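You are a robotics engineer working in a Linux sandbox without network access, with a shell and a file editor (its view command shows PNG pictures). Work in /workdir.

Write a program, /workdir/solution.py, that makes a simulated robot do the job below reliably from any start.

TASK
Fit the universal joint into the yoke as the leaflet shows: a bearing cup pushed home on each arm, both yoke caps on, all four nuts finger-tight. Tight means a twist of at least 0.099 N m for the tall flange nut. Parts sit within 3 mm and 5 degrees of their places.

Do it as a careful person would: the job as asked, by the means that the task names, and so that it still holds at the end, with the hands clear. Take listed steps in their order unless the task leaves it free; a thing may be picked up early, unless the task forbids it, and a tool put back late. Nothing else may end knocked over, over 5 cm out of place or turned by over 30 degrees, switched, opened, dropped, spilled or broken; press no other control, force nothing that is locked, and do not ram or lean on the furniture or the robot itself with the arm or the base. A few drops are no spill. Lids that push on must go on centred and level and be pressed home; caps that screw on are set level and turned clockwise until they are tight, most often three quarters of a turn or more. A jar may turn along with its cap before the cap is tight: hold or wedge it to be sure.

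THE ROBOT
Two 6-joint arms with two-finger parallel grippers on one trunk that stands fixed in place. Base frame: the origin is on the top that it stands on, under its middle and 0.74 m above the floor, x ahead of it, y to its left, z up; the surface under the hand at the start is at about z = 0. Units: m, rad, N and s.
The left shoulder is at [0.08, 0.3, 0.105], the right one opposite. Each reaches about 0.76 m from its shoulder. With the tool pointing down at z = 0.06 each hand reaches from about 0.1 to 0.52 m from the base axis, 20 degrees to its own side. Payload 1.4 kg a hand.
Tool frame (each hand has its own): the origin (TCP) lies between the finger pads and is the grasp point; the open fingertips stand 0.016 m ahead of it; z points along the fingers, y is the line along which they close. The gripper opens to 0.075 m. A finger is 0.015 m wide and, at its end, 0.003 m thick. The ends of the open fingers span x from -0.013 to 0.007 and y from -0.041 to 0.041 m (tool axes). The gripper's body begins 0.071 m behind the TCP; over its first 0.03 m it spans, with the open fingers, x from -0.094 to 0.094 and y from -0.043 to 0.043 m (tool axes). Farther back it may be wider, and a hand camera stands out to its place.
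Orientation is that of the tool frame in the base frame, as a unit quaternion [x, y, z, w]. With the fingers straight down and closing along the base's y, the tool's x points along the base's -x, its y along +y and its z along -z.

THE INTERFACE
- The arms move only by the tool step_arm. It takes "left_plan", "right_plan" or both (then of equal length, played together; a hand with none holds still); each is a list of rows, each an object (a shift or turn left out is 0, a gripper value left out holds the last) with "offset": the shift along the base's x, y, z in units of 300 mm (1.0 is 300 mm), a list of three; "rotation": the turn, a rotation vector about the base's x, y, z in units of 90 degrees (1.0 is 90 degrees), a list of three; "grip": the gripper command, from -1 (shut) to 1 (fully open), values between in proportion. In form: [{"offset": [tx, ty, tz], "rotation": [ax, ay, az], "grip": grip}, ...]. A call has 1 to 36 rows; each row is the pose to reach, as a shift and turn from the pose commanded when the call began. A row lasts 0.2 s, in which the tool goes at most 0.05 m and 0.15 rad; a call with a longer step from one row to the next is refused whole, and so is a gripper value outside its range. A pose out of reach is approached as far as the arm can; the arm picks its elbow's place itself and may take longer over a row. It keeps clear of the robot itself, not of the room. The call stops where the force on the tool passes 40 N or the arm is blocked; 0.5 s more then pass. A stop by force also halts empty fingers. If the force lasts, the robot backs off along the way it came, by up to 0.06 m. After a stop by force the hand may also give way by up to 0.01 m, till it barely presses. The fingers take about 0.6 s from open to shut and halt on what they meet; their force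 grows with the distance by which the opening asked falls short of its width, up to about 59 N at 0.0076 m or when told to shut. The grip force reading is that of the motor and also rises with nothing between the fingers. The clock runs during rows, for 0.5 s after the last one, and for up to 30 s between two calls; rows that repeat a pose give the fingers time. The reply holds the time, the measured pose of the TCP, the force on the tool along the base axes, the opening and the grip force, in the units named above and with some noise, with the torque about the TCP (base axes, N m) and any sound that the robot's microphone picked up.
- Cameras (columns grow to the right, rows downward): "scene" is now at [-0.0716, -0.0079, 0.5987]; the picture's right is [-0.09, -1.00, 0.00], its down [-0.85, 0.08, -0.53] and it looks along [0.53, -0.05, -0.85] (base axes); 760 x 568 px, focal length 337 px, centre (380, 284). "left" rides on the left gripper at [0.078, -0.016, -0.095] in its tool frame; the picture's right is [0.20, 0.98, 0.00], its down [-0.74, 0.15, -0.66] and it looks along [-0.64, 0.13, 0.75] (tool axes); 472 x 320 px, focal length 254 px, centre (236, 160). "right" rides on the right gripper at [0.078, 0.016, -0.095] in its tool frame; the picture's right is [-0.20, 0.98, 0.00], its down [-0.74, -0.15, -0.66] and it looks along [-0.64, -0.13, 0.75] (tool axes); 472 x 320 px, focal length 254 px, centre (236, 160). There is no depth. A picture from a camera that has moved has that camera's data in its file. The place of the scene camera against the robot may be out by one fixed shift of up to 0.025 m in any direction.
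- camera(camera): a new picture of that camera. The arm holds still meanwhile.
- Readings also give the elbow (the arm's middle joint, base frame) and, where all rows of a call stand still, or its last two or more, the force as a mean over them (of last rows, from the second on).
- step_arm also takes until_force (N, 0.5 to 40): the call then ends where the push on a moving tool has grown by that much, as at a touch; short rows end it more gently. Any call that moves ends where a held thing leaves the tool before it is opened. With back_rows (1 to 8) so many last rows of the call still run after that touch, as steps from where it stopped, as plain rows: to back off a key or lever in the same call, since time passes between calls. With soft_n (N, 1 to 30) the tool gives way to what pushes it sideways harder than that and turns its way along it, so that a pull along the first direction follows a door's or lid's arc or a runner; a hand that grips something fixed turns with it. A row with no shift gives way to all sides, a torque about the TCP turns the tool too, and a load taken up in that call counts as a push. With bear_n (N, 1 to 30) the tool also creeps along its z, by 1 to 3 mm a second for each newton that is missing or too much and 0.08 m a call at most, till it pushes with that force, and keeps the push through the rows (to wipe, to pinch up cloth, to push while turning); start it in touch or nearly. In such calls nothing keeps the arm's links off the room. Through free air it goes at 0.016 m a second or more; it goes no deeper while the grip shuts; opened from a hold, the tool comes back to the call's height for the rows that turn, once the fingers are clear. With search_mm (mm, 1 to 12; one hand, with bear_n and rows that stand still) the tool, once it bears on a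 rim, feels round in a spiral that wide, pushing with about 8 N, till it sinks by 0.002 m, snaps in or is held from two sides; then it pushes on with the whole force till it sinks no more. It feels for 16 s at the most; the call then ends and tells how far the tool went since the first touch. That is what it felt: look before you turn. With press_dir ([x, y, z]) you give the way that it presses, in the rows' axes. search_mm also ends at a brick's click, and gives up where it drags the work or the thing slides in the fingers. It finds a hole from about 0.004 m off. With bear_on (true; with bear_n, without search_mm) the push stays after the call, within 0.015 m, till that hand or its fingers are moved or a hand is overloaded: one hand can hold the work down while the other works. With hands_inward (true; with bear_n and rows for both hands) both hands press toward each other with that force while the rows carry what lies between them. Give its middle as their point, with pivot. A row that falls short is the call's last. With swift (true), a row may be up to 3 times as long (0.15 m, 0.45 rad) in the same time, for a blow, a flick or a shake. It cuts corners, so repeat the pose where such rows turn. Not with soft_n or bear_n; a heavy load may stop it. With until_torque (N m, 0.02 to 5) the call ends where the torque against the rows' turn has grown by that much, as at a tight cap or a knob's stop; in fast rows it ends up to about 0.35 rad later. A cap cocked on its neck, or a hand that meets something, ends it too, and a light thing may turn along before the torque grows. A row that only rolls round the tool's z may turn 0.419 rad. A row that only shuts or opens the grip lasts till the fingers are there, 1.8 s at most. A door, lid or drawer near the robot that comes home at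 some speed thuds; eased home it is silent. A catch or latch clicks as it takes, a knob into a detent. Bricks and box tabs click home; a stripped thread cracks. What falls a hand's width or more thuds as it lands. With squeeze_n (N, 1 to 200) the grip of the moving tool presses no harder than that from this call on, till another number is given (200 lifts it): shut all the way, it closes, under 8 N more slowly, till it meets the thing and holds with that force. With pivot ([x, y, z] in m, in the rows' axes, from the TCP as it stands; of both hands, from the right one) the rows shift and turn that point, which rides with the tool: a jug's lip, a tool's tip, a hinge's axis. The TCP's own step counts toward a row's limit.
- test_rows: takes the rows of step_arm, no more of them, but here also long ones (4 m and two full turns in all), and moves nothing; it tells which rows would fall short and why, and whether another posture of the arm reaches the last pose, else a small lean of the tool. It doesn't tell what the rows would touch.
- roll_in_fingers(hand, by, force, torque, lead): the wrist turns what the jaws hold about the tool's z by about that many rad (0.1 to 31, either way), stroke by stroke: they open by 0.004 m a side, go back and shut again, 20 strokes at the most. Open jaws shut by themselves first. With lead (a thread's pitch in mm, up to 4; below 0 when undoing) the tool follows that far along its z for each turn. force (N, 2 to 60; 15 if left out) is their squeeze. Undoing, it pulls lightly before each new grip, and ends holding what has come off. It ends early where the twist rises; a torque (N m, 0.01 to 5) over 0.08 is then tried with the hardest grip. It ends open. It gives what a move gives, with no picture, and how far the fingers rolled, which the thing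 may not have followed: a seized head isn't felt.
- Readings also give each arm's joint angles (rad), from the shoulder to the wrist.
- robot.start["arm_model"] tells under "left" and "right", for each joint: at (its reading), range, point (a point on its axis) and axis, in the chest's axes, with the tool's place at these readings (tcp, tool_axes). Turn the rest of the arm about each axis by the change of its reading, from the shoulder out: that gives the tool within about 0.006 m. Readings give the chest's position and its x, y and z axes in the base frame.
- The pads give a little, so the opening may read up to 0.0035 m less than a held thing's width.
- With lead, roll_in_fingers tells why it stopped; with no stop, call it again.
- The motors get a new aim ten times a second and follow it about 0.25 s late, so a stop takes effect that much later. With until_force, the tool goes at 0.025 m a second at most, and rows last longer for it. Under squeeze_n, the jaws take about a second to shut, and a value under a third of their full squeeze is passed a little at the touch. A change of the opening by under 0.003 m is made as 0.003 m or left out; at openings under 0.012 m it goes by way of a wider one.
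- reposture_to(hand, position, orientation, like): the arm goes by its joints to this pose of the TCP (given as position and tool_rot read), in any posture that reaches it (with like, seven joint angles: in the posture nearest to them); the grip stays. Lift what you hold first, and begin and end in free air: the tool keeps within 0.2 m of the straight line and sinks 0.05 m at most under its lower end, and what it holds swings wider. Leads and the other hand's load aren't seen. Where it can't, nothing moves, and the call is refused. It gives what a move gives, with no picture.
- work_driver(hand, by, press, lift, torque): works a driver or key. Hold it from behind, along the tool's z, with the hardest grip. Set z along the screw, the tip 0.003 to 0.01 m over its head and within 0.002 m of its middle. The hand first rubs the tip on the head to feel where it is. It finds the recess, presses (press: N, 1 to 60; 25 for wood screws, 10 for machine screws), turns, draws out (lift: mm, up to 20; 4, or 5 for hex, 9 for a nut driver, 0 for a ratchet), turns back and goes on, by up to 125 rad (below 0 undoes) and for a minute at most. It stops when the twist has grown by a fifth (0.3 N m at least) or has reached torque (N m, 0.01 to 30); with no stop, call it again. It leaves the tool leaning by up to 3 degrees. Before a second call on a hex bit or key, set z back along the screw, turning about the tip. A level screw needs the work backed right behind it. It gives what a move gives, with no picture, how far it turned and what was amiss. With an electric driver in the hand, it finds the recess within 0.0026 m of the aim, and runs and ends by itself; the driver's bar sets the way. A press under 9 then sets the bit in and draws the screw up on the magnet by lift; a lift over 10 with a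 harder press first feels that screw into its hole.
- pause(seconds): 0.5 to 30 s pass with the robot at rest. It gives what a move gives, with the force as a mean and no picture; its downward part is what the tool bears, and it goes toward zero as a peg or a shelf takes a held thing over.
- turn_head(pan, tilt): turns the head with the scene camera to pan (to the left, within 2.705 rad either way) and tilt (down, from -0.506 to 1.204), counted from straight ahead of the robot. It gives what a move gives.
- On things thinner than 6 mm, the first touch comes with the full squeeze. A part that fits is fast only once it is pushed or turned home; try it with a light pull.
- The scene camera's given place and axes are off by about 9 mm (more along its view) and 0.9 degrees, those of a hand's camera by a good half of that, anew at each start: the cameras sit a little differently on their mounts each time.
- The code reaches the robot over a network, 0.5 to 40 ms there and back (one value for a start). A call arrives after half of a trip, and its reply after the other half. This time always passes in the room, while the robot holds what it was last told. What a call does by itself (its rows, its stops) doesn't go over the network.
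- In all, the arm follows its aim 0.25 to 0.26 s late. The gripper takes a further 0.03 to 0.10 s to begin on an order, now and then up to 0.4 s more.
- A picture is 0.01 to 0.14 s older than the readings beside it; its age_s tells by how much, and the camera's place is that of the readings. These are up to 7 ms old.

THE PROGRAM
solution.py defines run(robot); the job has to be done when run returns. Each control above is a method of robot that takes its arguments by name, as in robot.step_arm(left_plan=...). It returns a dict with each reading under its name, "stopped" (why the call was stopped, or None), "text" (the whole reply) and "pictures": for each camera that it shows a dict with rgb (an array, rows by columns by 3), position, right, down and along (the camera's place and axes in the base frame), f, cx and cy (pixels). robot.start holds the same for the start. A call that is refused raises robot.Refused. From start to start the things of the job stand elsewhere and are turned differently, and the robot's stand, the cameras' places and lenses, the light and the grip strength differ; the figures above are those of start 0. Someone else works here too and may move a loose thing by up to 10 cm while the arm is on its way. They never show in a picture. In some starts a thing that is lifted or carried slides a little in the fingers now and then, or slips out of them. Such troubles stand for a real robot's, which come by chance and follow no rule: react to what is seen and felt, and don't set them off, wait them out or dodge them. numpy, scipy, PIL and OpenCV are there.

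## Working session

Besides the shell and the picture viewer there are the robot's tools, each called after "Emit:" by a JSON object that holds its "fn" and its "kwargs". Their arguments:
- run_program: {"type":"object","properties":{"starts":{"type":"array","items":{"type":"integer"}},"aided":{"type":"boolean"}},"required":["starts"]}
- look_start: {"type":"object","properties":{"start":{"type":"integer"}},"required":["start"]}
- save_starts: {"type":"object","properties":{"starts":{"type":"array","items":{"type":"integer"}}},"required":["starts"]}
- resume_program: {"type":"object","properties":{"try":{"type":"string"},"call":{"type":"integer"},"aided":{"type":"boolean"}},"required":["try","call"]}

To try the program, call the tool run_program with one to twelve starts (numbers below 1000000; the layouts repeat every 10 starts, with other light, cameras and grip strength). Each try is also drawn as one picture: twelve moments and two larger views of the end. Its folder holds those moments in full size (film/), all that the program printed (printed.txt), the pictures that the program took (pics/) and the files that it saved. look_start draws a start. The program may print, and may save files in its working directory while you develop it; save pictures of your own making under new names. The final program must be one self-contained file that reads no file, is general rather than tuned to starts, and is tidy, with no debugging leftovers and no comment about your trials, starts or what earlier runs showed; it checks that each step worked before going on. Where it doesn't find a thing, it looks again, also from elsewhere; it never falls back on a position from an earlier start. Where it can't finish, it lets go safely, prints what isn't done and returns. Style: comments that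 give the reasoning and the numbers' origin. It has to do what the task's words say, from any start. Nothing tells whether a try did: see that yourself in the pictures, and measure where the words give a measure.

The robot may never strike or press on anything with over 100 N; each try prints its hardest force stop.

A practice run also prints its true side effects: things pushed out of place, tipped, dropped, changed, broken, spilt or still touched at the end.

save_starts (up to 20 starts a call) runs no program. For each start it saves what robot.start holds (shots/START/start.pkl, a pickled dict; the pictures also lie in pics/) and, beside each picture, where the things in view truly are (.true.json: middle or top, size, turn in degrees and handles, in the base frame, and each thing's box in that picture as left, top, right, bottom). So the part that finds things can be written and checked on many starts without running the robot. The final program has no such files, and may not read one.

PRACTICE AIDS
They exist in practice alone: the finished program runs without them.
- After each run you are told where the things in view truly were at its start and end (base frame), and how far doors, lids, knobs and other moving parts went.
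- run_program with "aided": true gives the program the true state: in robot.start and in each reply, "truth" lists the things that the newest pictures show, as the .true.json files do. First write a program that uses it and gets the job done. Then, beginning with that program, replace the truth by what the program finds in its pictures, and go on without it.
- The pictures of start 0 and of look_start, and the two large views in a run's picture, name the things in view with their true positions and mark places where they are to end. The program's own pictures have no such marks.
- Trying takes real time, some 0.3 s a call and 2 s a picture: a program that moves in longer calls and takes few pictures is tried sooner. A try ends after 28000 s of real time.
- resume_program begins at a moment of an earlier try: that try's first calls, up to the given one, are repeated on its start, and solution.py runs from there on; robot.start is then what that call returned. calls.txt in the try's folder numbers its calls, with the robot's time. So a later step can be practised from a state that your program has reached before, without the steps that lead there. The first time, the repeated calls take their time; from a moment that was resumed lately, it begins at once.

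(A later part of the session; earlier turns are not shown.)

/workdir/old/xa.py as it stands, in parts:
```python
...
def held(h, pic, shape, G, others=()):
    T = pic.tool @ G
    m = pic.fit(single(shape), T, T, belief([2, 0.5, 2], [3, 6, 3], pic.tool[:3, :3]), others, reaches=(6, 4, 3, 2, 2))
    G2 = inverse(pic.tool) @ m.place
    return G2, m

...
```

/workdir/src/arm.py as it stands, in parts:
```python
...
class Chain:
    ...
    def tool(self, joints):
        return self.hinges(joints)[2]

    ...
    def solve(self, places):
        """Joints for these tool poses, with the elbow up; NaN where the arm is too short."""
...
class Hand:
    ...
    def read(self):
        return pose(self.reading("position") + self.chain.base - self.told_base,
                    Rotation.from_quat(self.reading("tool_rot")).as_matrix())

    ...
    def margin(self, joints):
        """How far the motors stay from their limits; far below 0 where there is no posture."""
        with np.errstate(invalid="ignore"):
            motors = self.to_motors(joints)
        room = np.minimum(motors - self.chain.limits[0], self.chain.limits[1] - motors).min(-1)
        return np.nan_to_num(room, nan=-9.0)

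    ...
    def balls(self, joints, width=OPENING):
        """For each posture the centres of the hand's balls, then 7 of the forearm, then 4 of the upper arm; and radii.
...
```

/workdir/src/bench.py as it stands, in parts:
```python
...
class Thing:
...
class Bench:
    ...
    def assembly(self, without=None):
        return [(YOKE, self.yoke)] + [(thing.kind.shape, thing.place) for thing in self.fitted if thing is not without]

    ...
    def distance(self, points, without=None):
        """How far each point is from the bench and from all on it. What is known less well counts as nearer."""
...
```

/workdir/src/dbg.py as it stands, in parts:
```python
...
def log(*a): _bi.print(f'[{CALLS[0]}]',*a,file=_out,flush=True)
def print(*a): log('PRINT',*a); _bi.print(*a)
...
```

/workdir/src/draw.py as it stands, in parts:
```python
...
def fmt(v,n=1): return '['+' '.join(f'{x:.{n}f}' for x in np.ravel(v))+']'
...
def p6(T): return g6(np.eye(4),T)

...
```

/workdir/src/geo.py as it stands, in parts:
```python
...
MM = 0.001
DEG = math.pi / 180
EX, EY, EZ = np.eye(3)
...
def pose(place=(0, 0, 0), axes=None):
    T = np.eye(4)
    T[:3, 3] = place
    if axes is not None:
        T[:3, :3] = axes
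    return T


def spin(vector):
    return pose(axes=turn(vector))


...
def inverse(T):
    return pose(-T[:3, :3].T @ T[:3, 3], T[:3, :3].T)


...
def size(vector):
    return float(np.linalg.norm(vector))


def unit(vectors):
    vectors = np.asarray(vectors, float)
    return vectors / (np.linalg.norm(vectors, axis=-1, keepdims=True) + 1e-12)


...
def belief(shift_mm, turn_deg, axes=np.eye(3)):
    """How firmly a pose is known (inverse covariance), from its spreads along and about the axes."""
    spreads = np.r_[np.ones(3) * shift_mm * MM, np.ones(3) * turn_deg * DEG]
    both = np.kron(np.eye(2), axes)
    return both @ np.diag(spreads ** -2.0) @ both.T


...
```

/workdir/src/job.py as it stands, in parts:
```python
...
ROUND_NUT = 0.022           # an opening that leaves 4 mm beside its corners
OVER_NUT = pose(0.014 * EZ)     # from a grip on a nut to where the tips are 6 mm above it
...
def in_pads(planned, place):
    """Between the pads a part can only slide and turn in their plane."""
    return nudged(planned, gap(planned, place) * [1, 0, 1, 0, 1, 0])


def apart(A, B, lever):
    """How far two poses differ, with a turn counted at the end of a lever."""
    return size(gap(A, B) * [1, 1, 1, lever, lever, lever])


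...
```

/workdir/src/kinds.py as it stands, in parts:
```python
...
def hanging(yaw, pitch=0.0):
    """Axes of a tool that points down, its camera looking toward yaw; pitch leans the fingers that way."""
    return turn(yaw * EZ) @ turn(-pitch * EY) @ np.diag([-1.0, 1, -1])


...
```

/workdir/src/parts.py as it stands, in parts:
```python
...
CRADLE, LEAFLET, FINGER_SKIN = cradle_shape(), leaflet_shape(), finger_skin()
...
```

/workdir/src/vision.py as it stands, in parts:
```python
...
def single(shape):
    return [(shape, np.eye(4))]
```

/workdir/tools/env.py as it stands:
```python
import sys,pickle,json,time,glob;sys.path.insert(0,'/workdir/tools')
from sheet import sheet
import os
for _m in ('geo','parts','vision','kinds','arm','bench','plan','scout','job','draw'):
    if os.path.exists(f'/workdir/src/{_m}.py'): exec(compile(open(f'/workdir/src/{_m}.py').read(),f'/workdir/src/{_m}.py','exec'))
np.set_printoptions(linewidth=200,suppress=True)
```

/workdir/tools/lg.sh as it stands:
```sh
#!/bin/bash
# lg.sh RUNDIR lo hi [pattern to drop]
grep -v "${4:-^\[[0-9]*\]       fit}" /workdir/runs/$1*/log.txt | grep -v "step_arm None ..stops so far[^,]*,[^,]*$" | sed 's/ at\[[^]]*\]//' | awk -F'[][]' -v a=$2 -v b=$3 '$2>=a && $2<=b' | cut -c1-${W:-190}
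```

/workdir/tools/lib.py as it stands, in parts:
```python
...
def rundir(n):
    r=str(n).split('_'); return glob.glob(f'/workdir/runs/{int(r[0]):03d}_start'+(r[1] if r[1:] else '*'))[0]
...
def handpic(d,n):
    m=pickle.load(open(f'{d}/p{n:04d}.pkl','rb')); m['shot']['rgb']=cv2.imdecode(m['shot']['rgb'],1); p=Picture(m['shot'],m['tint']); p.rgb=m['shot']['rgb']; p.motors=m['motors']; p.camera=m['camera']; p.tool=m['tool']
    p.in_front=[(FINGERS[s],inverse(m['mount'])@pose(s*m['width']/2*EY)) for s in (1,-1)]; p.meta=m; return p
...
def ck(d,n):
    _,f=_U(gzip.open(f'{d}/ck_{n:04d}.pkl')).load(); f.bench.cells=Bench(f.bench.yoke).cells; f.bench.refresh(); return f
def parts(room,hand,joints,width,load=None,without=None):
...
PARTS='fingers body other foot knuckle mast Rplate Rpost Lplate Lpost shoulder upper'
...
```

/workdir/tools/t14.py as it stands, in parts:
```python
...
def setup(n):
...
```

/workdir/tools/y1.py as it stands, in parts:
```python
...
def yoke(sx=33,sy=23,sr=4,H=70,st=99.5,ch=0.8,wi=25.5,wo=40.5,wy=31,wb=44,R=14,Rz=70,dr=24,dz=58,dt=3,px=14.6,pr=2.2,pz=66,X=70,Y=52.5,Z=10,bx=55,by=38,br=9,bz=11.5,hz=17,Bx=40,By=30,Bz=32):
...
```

```bash
cd /workdir && cat > tools/t50.py <<'E'
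import sys;sys.argv=['x','[]']
exec(open('/workdir/tools/lib.py').read());exec(open('/workdir/tools/t14.py').read())
f=setup(4);b=f.bench
for g in f.goals: g.thing=Thing(g.kind,g.seat); b.fitted.append(g.thing)
f.goal=g; nut=g.thing
print('leaflet',[p6(T) for _,T in b.leaflet],p6(b.yoke))
upright=pose((FINGER_SKIN[0, 2] - 1.7 * MM) * EZ, hanging(0))
angles = np.arange(-12, 12) * 15 * DEG
tools = np.array([nut.place @ spin(-angle * EZ) @ upright for angle in angles])
print(PARTS)
for h in f.hands:
    q=h.chain.solve(OVER_NUT@tools); print(h.side, p6(h.chain.tool(h.home)))
    for a,c,qq,m in zip(angles,parts(f.room,h,np.nan_to_num(q),ROUND_NUT,without=nut),q,h.margin(q)): print(round(a/DEG),fmt(c,0),fmt(qq/DEG,0),round(m,2))
    c,r=h.balls(q[12],ROUND_NUT); d=b.distance(c[0],nut)-r; k=d.argmin(); print(k,len(r),c[0,k],d[k])
E
python3 tools/t50.py
```

```text
leaflet ['[532.0 -44.0 0.0 0.0 0.0 -90.0]'] [277.1 -32.1 0.0 0.0 0.0 -88.9]
fingers body other foot knuckle mast Rplate Rpost Lplate Lpost shoulder upper
right [396.3 -346.7 131.0 16.0 179.0 0.3]
-180 [17 70 138 233 232 220 252 248 237 255 239 123] [55 32 62 85 -0 -36] 0.05
-165 [17 70 138 232 234 225 241 249 249 266 230 105] [54 34 60 86 -0 -23] 0.03
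-150 [17 71 142 231 228 229 236 248 266 282 227 96] [52 35 58 87 -0 -9] 0.02
-135 [17 73 149 225 212 215 237 249 277 301 231 100] [50 35 58 87 -0 4] 0.02
-120 [17 75 159 215 201 202 243 249 276 306 241 116] [49 34 59 86 -0 18] 0.03
-105 [17 76 170 210 196 196 254 249 274 301 256 139] [47 33 61 86 -0 31] 0.04
-90 [17 75 181 211 196 197 268 248 259 284 275 168] [46 31 64 85 -0 45] 0.06
-75 [17 75 191 217 203 205 266 247 249 270 276 176] [45 29 68 83 -0 59] 0.08
-60 [17 72 201 228 216 218 266 246 245 262 272 177] [45 26 72 82 -0 73] 0.11
-45 [17 71 188 234 232 236 267 245 246 260 270 178] [44 23 76 81 -0 88] 0.13
-30 [17 69 174 232 237 247 262 244 253 265 253 179] [44 20 80 80 -0 103] 0.15
-15 [17 69 167 232 235 243 244 242 265 275 235 179] [45 18 83 79 -0 119] -0.02
0 [17 70 167 233 233 240 230 241 278 291 223 180] [46 16 86 78 -0 135] -0.3
15 [17 69 166 230 226 234 222 239 277 309 217 180] [48 14 88 78 -0 152] -0.59
30 [17 69 171 216 208 214 219 239 276 310 219 180] [50 13 89 77 -0 169] -0.88
45 [17 69 184 202 193 199 224 239 277 306 221 180] [52 13 89 77 -0 -175] -0.99
60 [17 69 201 194 183 189 221 239 269 303 217 180] [54 14 89 78 -0 -158] -0.69
75 [17 69 191 192 181 187 220 240 252 284 220 180] [55 15 87 78 -0 -141] -0.4
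90 [17 71 180 197 186 192 226 242 238 268 230 179] [56 17 84 79 -0 -125] -0.12
105 [17 69 169 193 182 188 238 243 230 256 246 179] [57 19 81 79 -0 -109] 0.15
120 [17 69 158 193 182 187 255 245 229 251 266 178] [58 22 78 80 -0 -93] 0.13
135 [17 69 149 199 189 195 266 246 233 253 272 178] [58 25 74 81 -0 -79] 0.11
150 [17 69 142 211 202 208 266 247 229 254 271 177] [57 28 70 83 -0 -64] 0.09
165 [17 70 138 227 219 218 266 248 230 251 253 149] [56 30 66 84 -0 -50] 0.07
9 33 [ 0.27560718 -0.06112793  0.1873    ] 0.0700836147069931
left [401.5 306.6 116.9 -0.5 179.5 -0.5]
-180 [17 70 193 233 232 240 266 283 237 242 233 179] [-48 18 83 79 -0 -139] -0.37
-165 [17 70 192 232 234 242 259 265 249 243 243 179] [-47 20 80 80 -0 -123] -0.09
-150 [17 71 194 231 237 246 245 252 266 245 260 178] [-46 23 77 81 -0 -107] 0.13
-135 [17 73 193 232 238 242 236 245 277 246 279 177] [-46 25 73 82 -0 -92] 0.11
-120 [17 75 200 232 220 222 233 246 276 247 284 176] [-46 28 68 83 -0 -77] 0.08
-105 [17 76 214 219 205 206 236 253 277 248 287 175] [-47 31 64 85 -0 -63] 0.06
-90 [17 75 214 210 195 195 245 266 277 249 291 170] [-48 34 60 86 -0 -49] 0.03
-75 [17 75 202 207 192 192 259 283 266 249 271 139] [-49 36 56 88 -0 -35] 0.01
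-60 [17 72 192 211 196 196 266 294 253 249 254 111] [-50 38 53 89 -0 -21] -0.01
-45 [17 71 183 219 206 207 267 292 244 248 241 91] [-52 39 51 89 -0 -8] -0.03
-30 [17 69 177 232 221 223 262 275 242 248 235 83] [-53 39 51 90 -0 6] -0.03
-15 [17 69 169 232 235 220 244 257 246 249 236 89] [-55 38 53 89 -0 19] -0.02
0 [17 70 164 233 233 215 230 245 255 249 244 107] [-56 37 55 88 -0 33] 0.0
15 [17 69 163 230 226 212 222 239 270 249 258 134] [-57 34 59 86 -0 47] 0.03
30 [17 69 166 216 208 210 219 241 276 248 276 166] [-58 32 63 85 -0 61] 0.05
45 [17 69 172 202 193 199 224 243 277 247 284 176] [-59 29 68 83 -0 75] 0.08
60 [17 69 178 194 183 189 221 239 269 246 281 177] [-59 26 72 82 -0 90] 0.11
75 [17 69 185 192 181 187 220 242 252 245 262 178] [-59 23 76 81 -0 105] 0.13
90 [17 71 196 197 186 192 226 252 238 244 245 179] [-58 20 80 80 -0 121] -0.05
105 [17 69 208 193 182 188 238 268 230 242 234 179] [-57 18 83 79 -0 137] -0.33
120 [17 69 221 193 182 187 255 288 229 241 229 179] [-55 17 85 78 -0 154] -0.62
135 [17 69 224 199 189 195 266 294 233 241 231 180] [-54 16 86 78 -0 170] -0.91
150 [17 69 209 211 202 208 266 297 229 241 232 180] [-52 16 86 78 -0 -173] -0.95
165 [17 70 201 227 219 227 266 301 230 241 229 179] [-50 17 85 78 -0 -156] -0.66
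9 33 [ 0.27560718 -0.06112793  0.1873    ] 0.0700836147069931
```

```bash
cd /workdir && W=220 tools/lg.sh 035_start16 680 692; sed -n '686,692p' runs/035_start16/calls.txt | cut -c1-400; grep -n "refused" runs/035_start16/printed.txt | head; ls runs; cat tools/t30.py
```

```text
[680]    open_to 0.0220 ->  (0.0s) w=22.0 g=0.0 F=[0.7, -1.7, 1.9] M=[-0.01, 0.04, 0.03]
[681]    travel ->  (0.2s) right miss[0.4 1.7 -0.1 0.2 0.2 -0.3] q=[41 -30 125 84 -0 -109] w=22.0 g=0.0 F=[0.3, -1.4, -2.1] M=[0.06, -0.02, -0.04]
[684]    glide ->  (0.0s) miss[-1.8 -2.2 0.7 -0.2 0.3 0.1] w=22.0 g=0.1 F=[1.3, 2.5, 1.7] M=[0.0, 0.05, -0.04]
[685]    open_to 0 ->  (0.0s) w=12.2 g=28.8 F=[-1.5, 0.8, -0.6] M=[0.0, -0.16, 0.0]
[686]    turn None by 192 w=12.2 g=28.4 F=[2.4, 3.6, -0.1] M=[0.02, 0.08, 0.06]
[687]    open_to 0.0220 ->  (0.0s) w=22.2 g=0.1 F=[0.8, 0.6, -0.6] M=[0.03, -0.01, 0.02]
[688] PRINT Working on the third nut: step_arm was refused: row 1 steps farther than a row can; nothing moved.
[688] > finish t=1212.8 real=1372
[688] > check t=1212.8 real=1372
[688] > visit [191.5 -238.8 111.0] nut[191.5 -238.8 99.4 0.0 0.0 77.9] truth [-0 0 -1] y-164.0 t0 [0.0 0.0 1000.0] t=1212.8 real=1372
[689]    open_to 0.0750 ->  (0.0s) w=74.4 g=0.1 F=[-0.7, 0.7, -1.6] M=[0.05, 0.0, -0.01]
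[690]    travel ->  (0.1s) right miss[-1.1 -0.6 0.2 -0.1 0.3 -0.2] q=[20 -58 129 74 2 34] w=74.4 g=0.1 F=[0.3, -0.9, -0.2] M=[-0.01, 0.04, 0.03]
[691]       through 0.20 score 0.41 along 0.60
[691]    measure -> [190.4 -238.5 99.0 0.6 -0.4 -72.2] (0.2s) off seat[-0.3 -1.1 -0.0] truth [1 -0 -1] y-164.0 t0
[691] > screw t=1218.0 real=1377
[692]    open_to 0.0220 ->  (0.0s) w=21.6 g=0.0 F=[-0.1, 1.9, 0.8] M=[-0.01, 0.0, -0.04]
686 1210.9 s step_arm
687 1211.8 s step_arm
688 1212.8 s step_arm
689 1214.2 s step_arm
690 1218.0 s step_arm
691 1218.1 s camera
692 1221.2 s step_arm
1:Working on the third nut: step_arm was refused: row 1 steps farther than a row can; nothing moved.
2:Working on the third nut: step_arm was refused: row 1 steps farther than a row can; nothing moved.
002_start1
003_start7
004_start7
005_start17
006_start17
008_start27
009_start9
010_start9
011_start9
012_start9
013_start9
014_start9
015_start9
016_start9
017_start9
018_start9
019_start9
020_start9
021_start9
022_start9
023_start9
024_start9
025_start9
026_start9
027_start9
028_start9
029_start9
030_start9
031_start4
031_start9
032_start4
032_start9
033_start14
033_start19
034_start14
035_start10
035_start12
035_start13
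035_start16
036_start4
037_start13
038_start13
exec(open('/workdir/tools/lib.py').read())
import re,time
LAY={9:(0.275,-0.145),4:(0.275,-0.045)}
for run in ('33_19','33_14'):
    d=rundir(run); lay=LAY[int(run[-1])]
    log=open(d+'/log.txt').read()
    cks=sorted(int(f[-8:-4]) for f in glob.glob(d+'/ck_*.pkl'))
    ns=[int(m) for m in re.findall(r'\[(\d+)\]    watch',log)]
    cache={};rows=[]
    for n in ns:
        c=max(k for k in cks if k<=n)
        if c not in cache: cache={c:ck(d,c)}
        f=cache[c]
        if f.held is None or f.held.kind is not NUTS: continue
        p=handpic(d,n); b=f.bench
        if size((p.tool-b.yoke)[:2,3])>0.06: continue
        tr=[t for t in p.meta['truth'] if t['name'].endswith('nut')]
        sh=np.r_[b.yoke[:2,3]-lay,0]
        out=[]
        for firm in (0,1):
            b.firm=[]
            if firm:
                for g in f.goals:
                    if g.done and g.kind is CAPS: g.thing.place=g.seat; b.firm.append(g.thing)
                    if g.done and g.kind is NUTS: g.thing.place[2,3]=0.0915; b.firm.append(g.thing)
            p=handpic(d,n); t0=time.time()
            m=b.sight(p,b.yoke,[(NUT,p.tool@f.held.place)]); dt=time.time()-t0
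            S=b.yoke@inverse(m.place); p.camera=S@p.camera; p.tool=S@p.tool
            e=p.tool@f.held.place
            mm=p.fit(single(NUT),e,e,belief([1.5,0.3,1.5],[0.7,1.5,0.7],p.tool[:3,:3]),b.assembly())
            t=min(tr,key=lambda t:size(t['centre']+sh-mm.place[:3,3]))
            out.append(np.r_[(t['centre']+sh-mm.place[:3,3])*1e3,m.share,m.count,dt])
        rows.append(out); print(n,f.goal.name,np.round(out[0],2),np.round(out[1],2))
    r=np.array(rows); print(run,'rms',np.sqrt((r[:,:,:3]**2).mean(0)).round(2))
```

```bash
cd /workdir && cat > tools/t51.py <<'E'
# in-hand estimate: random walk against anchored
exec(open('/workdir/tools/lib.py').read())
import re
LAY={0:(0.225,-0.12),1:(0.225,-0.12),2:(0.274,-0.095),3:(0.227,-0.193),4:(0.275,-0.045),6:(0.225,-0.195),9:(0.275,-0.145)}
def fit(p,f,start,expected,sp,others):
    axes=p.tool[:3,:3]; ray=unit((start-p.camera)[:3,3]); 
    firm=belief([1.5,0.3,1.5],[0.7,1.5,0.7],axes)
    if sp: firm[:3,:3]+=np.outer(ray,ray)/(sp*MM)**2
    return p.fit(single(f.held.kind.shape),start,expected,firm,others)
for run in sys.argv[1:]:
    d=rundir(run); lay=LAY[int(run[-1])]; log=open(d+'/log.txt').read()
    picks=[int(m) for m in re.findall(r'\[(\d+)\] > (?:pick|finish)',log)]+[9999]
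    puts=[int(m) for m in re.findall(r'\[(\d+)\] > put t',log)]
    ns=[int(m) for m in re.findall(r'\[(\d+)\]    watch',log)]; done=-1
    for c in puts:
        if c<done: continue
        done=min(k for k in picks if k>c); f=ck(d,c); b=f.bench; sh=np.r_[b.yoke[:2,3]-lay,0]
        if f.held is None: continue
        V=['walk','anchor','anch1','anch.5']; est={v:f.held.place for v in V}; anc={v:f.held.place for v in V}; errs=[]; e0=[]
        for n in [n for n in ns if c<n<=done]:
            p=handpic(d,n); others=b.assembly(); row=[]
            for v in V:
                start=p.tool@in_pads(f.taken,est[v]); exp=start if v=='walk' else p.tool@in_pads(f.taken,anc[v])
                m=fit(p,f,start,exp,{'anch1':1,'anch.5':0.5}.get(v),others)
                if m.share>0.3: est[v]=inverse(p.tool)@m.place
                if apart(anc[v],est[v],0.025)>0.003: anc[v]=est[v]
            tr=[t for t in p.meta['truth'] or [] if t['name'].endswith(f.held.kind.name)]
            if not tr or size((p.tool-b.yoke)[:2,3])>0.1: continue
            t=min(tr,key=lambda t:size(t['centre']+sh-(p.tool@est['walk'])[:3,3]))
            ray=unit((p.tool@est['walk']-p.camera)[:3,3])
            errs.append([((t['centre']+sh-(p.tool@x)[:3,3])@ray)*1e3 for x in [f.held.place]+[est[v] for v in V]])
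        if errs: e=np.array(errs); print(run,c,f.goal.name[4:],len(e),'mean grip/'+'/'.join(V),e.mean(0).round(1),'rms',np.sqrt((e**2).mean(0)).round(1),flush=True)
E
(timeout 570 python3 tools/t51.py 35_13 35_12 33_19 > v/o1.txt 2>&1 & timeout 570 python3 tools/t51.py 35_10 35_16 33_14 > v/o2.txt 2>&1; wait); cat v/o1.txt v/o2.txt
```

```text
35_13 40 spider 9 mean grip/walk/anchor/anch1/anch.5 [-0.2  0.   0.1  0.  -0. ] rms [0.5 0.5 0.5 0.5 0.5]
35_13 80 cup of the first saddle 92 mean grip/walk/anchor/anch1/anch.5 [1.3 3.1 1.7 1.4 1.3] rms [1.3 3.2 1.9 1.5 1.4]
35_13 279 cup of the first saddle 8 mean grip/walk/anchor/anch1/anch.5 [-2.  -2.4 -2.3 -2.2 -2.1] rms [2.1 2.5 2.4 2.3 2.2]
35_13 410 cup of the second saddle 6 mean grip/walk/anchor/anch1/anch.5 [1.1 0.9 1.  1.1 1.1] rms [1.2 1.  1.1 1.2 1.2]
35_13 459 cup of the first free arm 9 mean grip/walk/anchor/anch1/anch.5 [-1.9 -0.4 -0.9 -1.4 -1.7] rms [1.9 0.6 1.  1.5 1.8]
35_13 526 cup of the second free arm 1 mean grip/walk/anchor/anch1/anch.5 [ 0.2 -1.2 -1.2 -0.5 -0.1] rms [0.2 1.2 1.2 0.5 0.1]
35_13 572 cup of the second free arm 8 mean grip/walk/anchor/anch1/anch.5 [-0.1  0.6  0.2  0.1 -0. ] rms [0.4 0.8 0.6 0.5 0.5]
35_13 631 first cap 21 mean grip/walk/anchor/anch1/anch.5 [-1.2 -1.2 -1.1 -1.2 -1.2] rms [1.3 1.3 1.2 1.2 1.3]
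35_12 29 spider 7 mean grip/walk/anchor/anch1/anch.5 [0.7 1.3 1.2 1.2 1. ] rms [0.8 1.4 1.4 1.3 1.1]
35_12 106 cup of the first saddle 8 mean grip/walk/anchor/anch1/anch.5 [-0.6  0.3  0.1 -0.1 -0.3] rms [0.7 0.6 0.5 0.4 0.5]
35_12 184 cup of the second saddle 7 mean grip/walk/anchor/anch1/anch.5 [ 1.7 -0.3  0.5  1.   1.4] rms [1.8 0.6 0.8 1.2 1.5]
35_12 249 cup of the first free arm 10 mean grip/walk/anchor/anch1/anch.5 [0.7 0.1 0.3 0.4 0.6] rms [0.8 0.4 0.5 0.6 0.7]
35_12 327 cup of the second free arm 10 mean grip/walk/anchor/anch1/anch.5 [1.  1.2 1.2 1.1 1.1] rms [1.2 1.3 1.4 1.2 1.2]
35_12 389 first cap 8 mean grip/walk/anchor/anch1/anch.5 [-1.5 -1.5 -1.5 -1.5 -1.5] rms [1.6 1.6 1.6 1.6 1.6]
35_12 431 second cap 13 mean grip/walk/anchor/anch1/anch.5 [0.2 1.1 0.5 0.4 0.3] rms [0.5 1.3 0.7 0.7 0.6]
35_12 478 first nut 7 mean grip/walk/anchor/anch1/anch.5 [1.3 0.8 1.  1.2 1.3] rms [1.4 0.9 1.1 1.2 1.3]
35_12 614 second nut 6 mean grip/walk/anchor/anch1/anch.5 [1.2 1.4 1.3 1.3 1.3] rms [1.3 1.5 1.5 1.4 1.3]
35_12 759 third nut 27 mean grip/walk/anchor/anch1/anch.5 [0.4 2.1 0.9 0.5 0.4] rms [0.5 2.4 1.  0.6 0.6]
35_12 1044 fourth nut 9 mean grip/walk/anchor/anch1/anch.5 [3.2 2.6 3.  3.1 3.2] rms [3.2 2.7 3.1 3.2 3.2]
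33_19 56 spider 7 mean grip/walk/anchor/anch1/anch.5 [0.1 0.6 0.6 0.5 0.4] rms [0.6 0.9 0.9 0.8 0.7]
33_19 89 cup of the first saddle 7 mean grip/walk/anchor/anch1/anch.5 [-0.2  0.4  0.3  0.1 -0.1] rms [0.4 0.5 0.5 0.3 0.3]
33_19 157 cup of the second saddle 20 mean grip/walk/anchor/anch1/anch.5 [-0.7 -0.4 -0.4 -0.5 -0.6] rms [1.2 1.1 1.1 1.1 1.1]
33_19 242 cup of the first free arm 8 mean grip/walk/anchor/anch1/anch.5 [-0.9 -1.  -1.  -1.  -1. ] rms [1.2 1.3 1.3 1.3 1.2]
33_19 290 cup of the second free arm 7 mean grip/walk/anchor/anch1/anch.5 [0.4 0.7 0.7 0.6 0.5] rms [0.6 0.9 0.8 0.8 0.7]
33_19 348 first cap 19 mean grip/walk/anchor/anch1/anch.5 [-0.  -0.6 -0.4 -0.3 -0.1] rms [0.6 0.9 0.8 0.7 0.6]
33_19 413 second cap 92 mean grip/walk/anchor/anch1/anch.5 [22.9 16.5 22.7 22.8 22.8] rms [22.9 16.6 22.7 22.8 22.8]
33_19 611 first nut 6 mean grip/walk/anchor/anch1/anch.5 [-1.1 -0.9 -0.9 -1.  -1. ] rms [1.3 1.3 1.3 1.3 1.3]
33_19 811 second nut 6 mean grip/walk/anchor/anch1/anch.5 [-1.3 -1.  -1.2 -1.2 -1.3] rms [1.6 1.4 1.5 1.5 1.6]
33_19 991 third nut 8 mean grip/walk/anchor/anch1/anch.5 [-0.6 -0.5 -0.4 -0.6 -0.6] rms [0.8 0.8 0.7 0.8 0.8]
33_19 1202 fourth nut 10 mean grip/walk/anchor/anch1/anch.5 [-3.4 -2.7 -3.2 -3.3 -3.4] rms [3.5 2.7 3.2 3.4 3.4]
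33_19 1244 fourth nut 17 mean grip/walk/anchor/anch1/anch.5 [-2.5 -2.  -2.3 -2.4 -2.4] rms [2.5 2.1 2.4 2.5 2.5]
35_10 30 spider 7 mean grip/walk/anchor/anch1/anch.5 [0.1 0.6 0.6 0.5 0.4] rms [0.4 0.8 0.7 0.7 0.6]
35_10 98 cup of the first saddle 20 mean grip/walk/anchor/anch1/anch.5 [3.1 2.  2.7 2.9 3. ] rms [3.4 2.4 3.1 3.2 3.3]
35_10 178 cup of the second saddle 6 mean grip/walk/anchor/anch1/anch.5 [-0.2 -0.9 -0.6 -0.4 -0.3] rms [0.3 1.  0.7 0.5 0.4]
35_10 228 cup of the first free arm 9 mean grip/walk/anchor/anch1/anch.5 [-0.6 -0.3 -0.4 -0.5 -0.6] rms [0.7 0.5 0.6 0.6 0.7]
35_10 289 cup of the second free arm 9 mean grip/walk/anchor/anch1/anch.5 [1.5 1.6 1.7 1.6 1.5] rms [1.5 1.7 1.7 1.7 1.6]
35_10 351 first cap 10 mean grip/walk/anchor/anch1/anch.5 [-1.7  0.1 -1.3 -1.4 -1.6] rms [1.7 0.2 1.3 1.5 1.6]
35_10 393 second cap 20 mean grip/walk/anchor/anch1/anch.5 [-1.9 -1.9 -1.9 -1.9 -1.9] rms [2. 2. 2. 2. 2.]
35_10 453 first nut 11 mean grip/walk/anchor/anch1/anch.5 [-0.8 -1.  -0.7 -0.8 -0.8] rms [0.9 1.1 1.  0.9 0.9]
35_10 604 second nut 5 mean grip/walk/anchor/anch1/anch.5 [0.4 0.8 0.6 0.5 0.4] rms [0.4 0.8 0.6 0.5 0.5]
35_10 752 third nut 8 mean grip/walk/anchor/anch1/anch.5 [-0.8 -0.9 -0.9 -0.9 -0.8] rms [0.9 0.9 1.  0.9 0.9]
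35_16 28 spider 9 mean grip/walk/anchor/anch1/anch.5 [-0.3  0.3  0.2  0.1  0. ] rms [0.8 0.8 0.8 0.8 0.7]
35_16 90 cup of the first saddle 9 mean grip/walk/anchor/anch1/anch.5 [-0.2  0.5  0.2  0.1 -0.1] rms [0.5 0.7 0.5 0.5 0.5]
35_16 164 cup of the second saddle 7 mean grip/walk/anchor/anch1/anch.5 [ 1.1 -1.2 -0.4  0.2  0.7] rms [1.3 1.3 1.1 0.9 1. ]
35_16 225 cup of the first free arm 9 mean grip/walk/anchor/anch1/anch.5 [-1.  -0.7 -0.8 -0.9 -1. ] rms [1.1 0.8 1.  1.  1. ]
35_16 282 cup of the second free arm 8 mean grip/walk/anchor/anch1/anch.5 [0.2 0.9 0.8 0.6 0.4] rms [0.4 1.1 0.9 0.7 0.5]
35_16 344 first cap 8 mean grip/walk/anchor/anch1/anch.5 [ 0.  -0.5 -0.5 -0.4 -0.2] rms [0.5 0.6 0.6 0.5 0.4]
35_16 382 second cap 8 mean grip/walk/anchor/anch1/anch.5 [-0.2 -0.9 -0.8 -0.7 -0.6] rms [0.4 0.9 0.9 0.8 0.7]
35_16 414 first nut 6 mean grip/walk/anchor/anch1/anch.5 [0.  0.4 0.2 0.1 0.1] rms [0.3 0.5 0.4 0.3 0.3]
35_16 537 second nut 6 mean grip/walk/anchor/anch1/anch.5 [1.8 0.5 1.4 1.7 1.7] rms [1.8 0.6 1.5 1.7 1.8]
35_16 662 third nut 5 mean grip/walk/anchor/anch1/anch.5 [-0.8  0.3 -0.3 -0.6 -0.7] rms [0.9 0.5 0.6 0.8 0.9]
35_16 825 fourth nut 6 mean grip/walk/anchor/anch1/anch.5 [-0.1 -0.2 -0.2 -0.2 -0.1] rms [0.3 0.5 0.5 0.4 0.4]
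33_14 29 spider 8 mean grip/walk/anchor/anch1/anch.5 [0.5 0.6 0.6 0.6 0.5] rms [0.8 0.9 0.8 0.8 0.8]
33_14 104 cup of the first saddle 7 mean grip/walk/anchor/anch1/anch.5 [-1.6 -1.4 -1.4 -1.5 -1.5] rms [1.7 1.5 1.6 1.6 1.6]
33_14 173 cup of the second saddle 9 mean grip/walk/anchor/anch1/anch.5 [-0.5 -0.5 -0.5 -0.5 -0.5] rms [0.7 0.8 0.8 0.7 0.7]
33_14 239 cup of the first free arm 9 mean grip/walk/anchor/anch1/anch.5 [-0.8 -0.7 -0.7 -0.8 -0.8] rms [1.  0.9 1.  1.  1. ]
33_14 296 cup of the second free arm 9 mean grip/walk/anchor/anch1/anch.5 [ 0.1 -0.1  0.   0.   0.1] rms [0.7 0.6 0.6 0.6 0.6]
33_14 369 first cap 17 mean grip/walk/anchor/anch1/anch.5 [-1.5 -0.6 -0.9 -1.1 -1.3] rms [1.7 1.2 1.2 1.3 1.5]
33_14 426 second cap 7 mean grip/walk/anchor/anch1/anch.5 [-1.  -0.3 -0.4 -0.6 -0.8] rms [1.4 1.  1.  1.1 1.2]
33_14 457 first nut 6 mean grip/walk/anchor/anch1/anch.5 [-1. -1. -1. -1. -1.] rms [1.1 1.2 1.1 1.1 1.1]
33_14 681 second nut 15 mean grip/walk/anchor/anch1/anch.5 [-2.4  0.3 -1.1 -1.8 -2.2] rms [2.4 0.8 1.2 1.9 2.2]
33_14 1067 third nut 7 mean grip/walk/anchor/anch1/anch.5 [-0.6 -1.3 -0.8 -0.7 -0.6] rms [0.7 1.5 1.  0.8 0.7]
33_14 1280 fourth nut 10 mean grip/walk/anchor/anch1/anch.5 [-2.1 -1.4 -1.8 -1.9 -2. ] rms [2.3 1.6 1.9 2.1 2.2]
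33_14 1320 fourth nut 8 mean grip/walk/anchor/anch1/anch.5 [-1.9 -1.5 -1.7 -1.8 -1.9] rms [2.  1.7 1.8 1.9 2. ]
```

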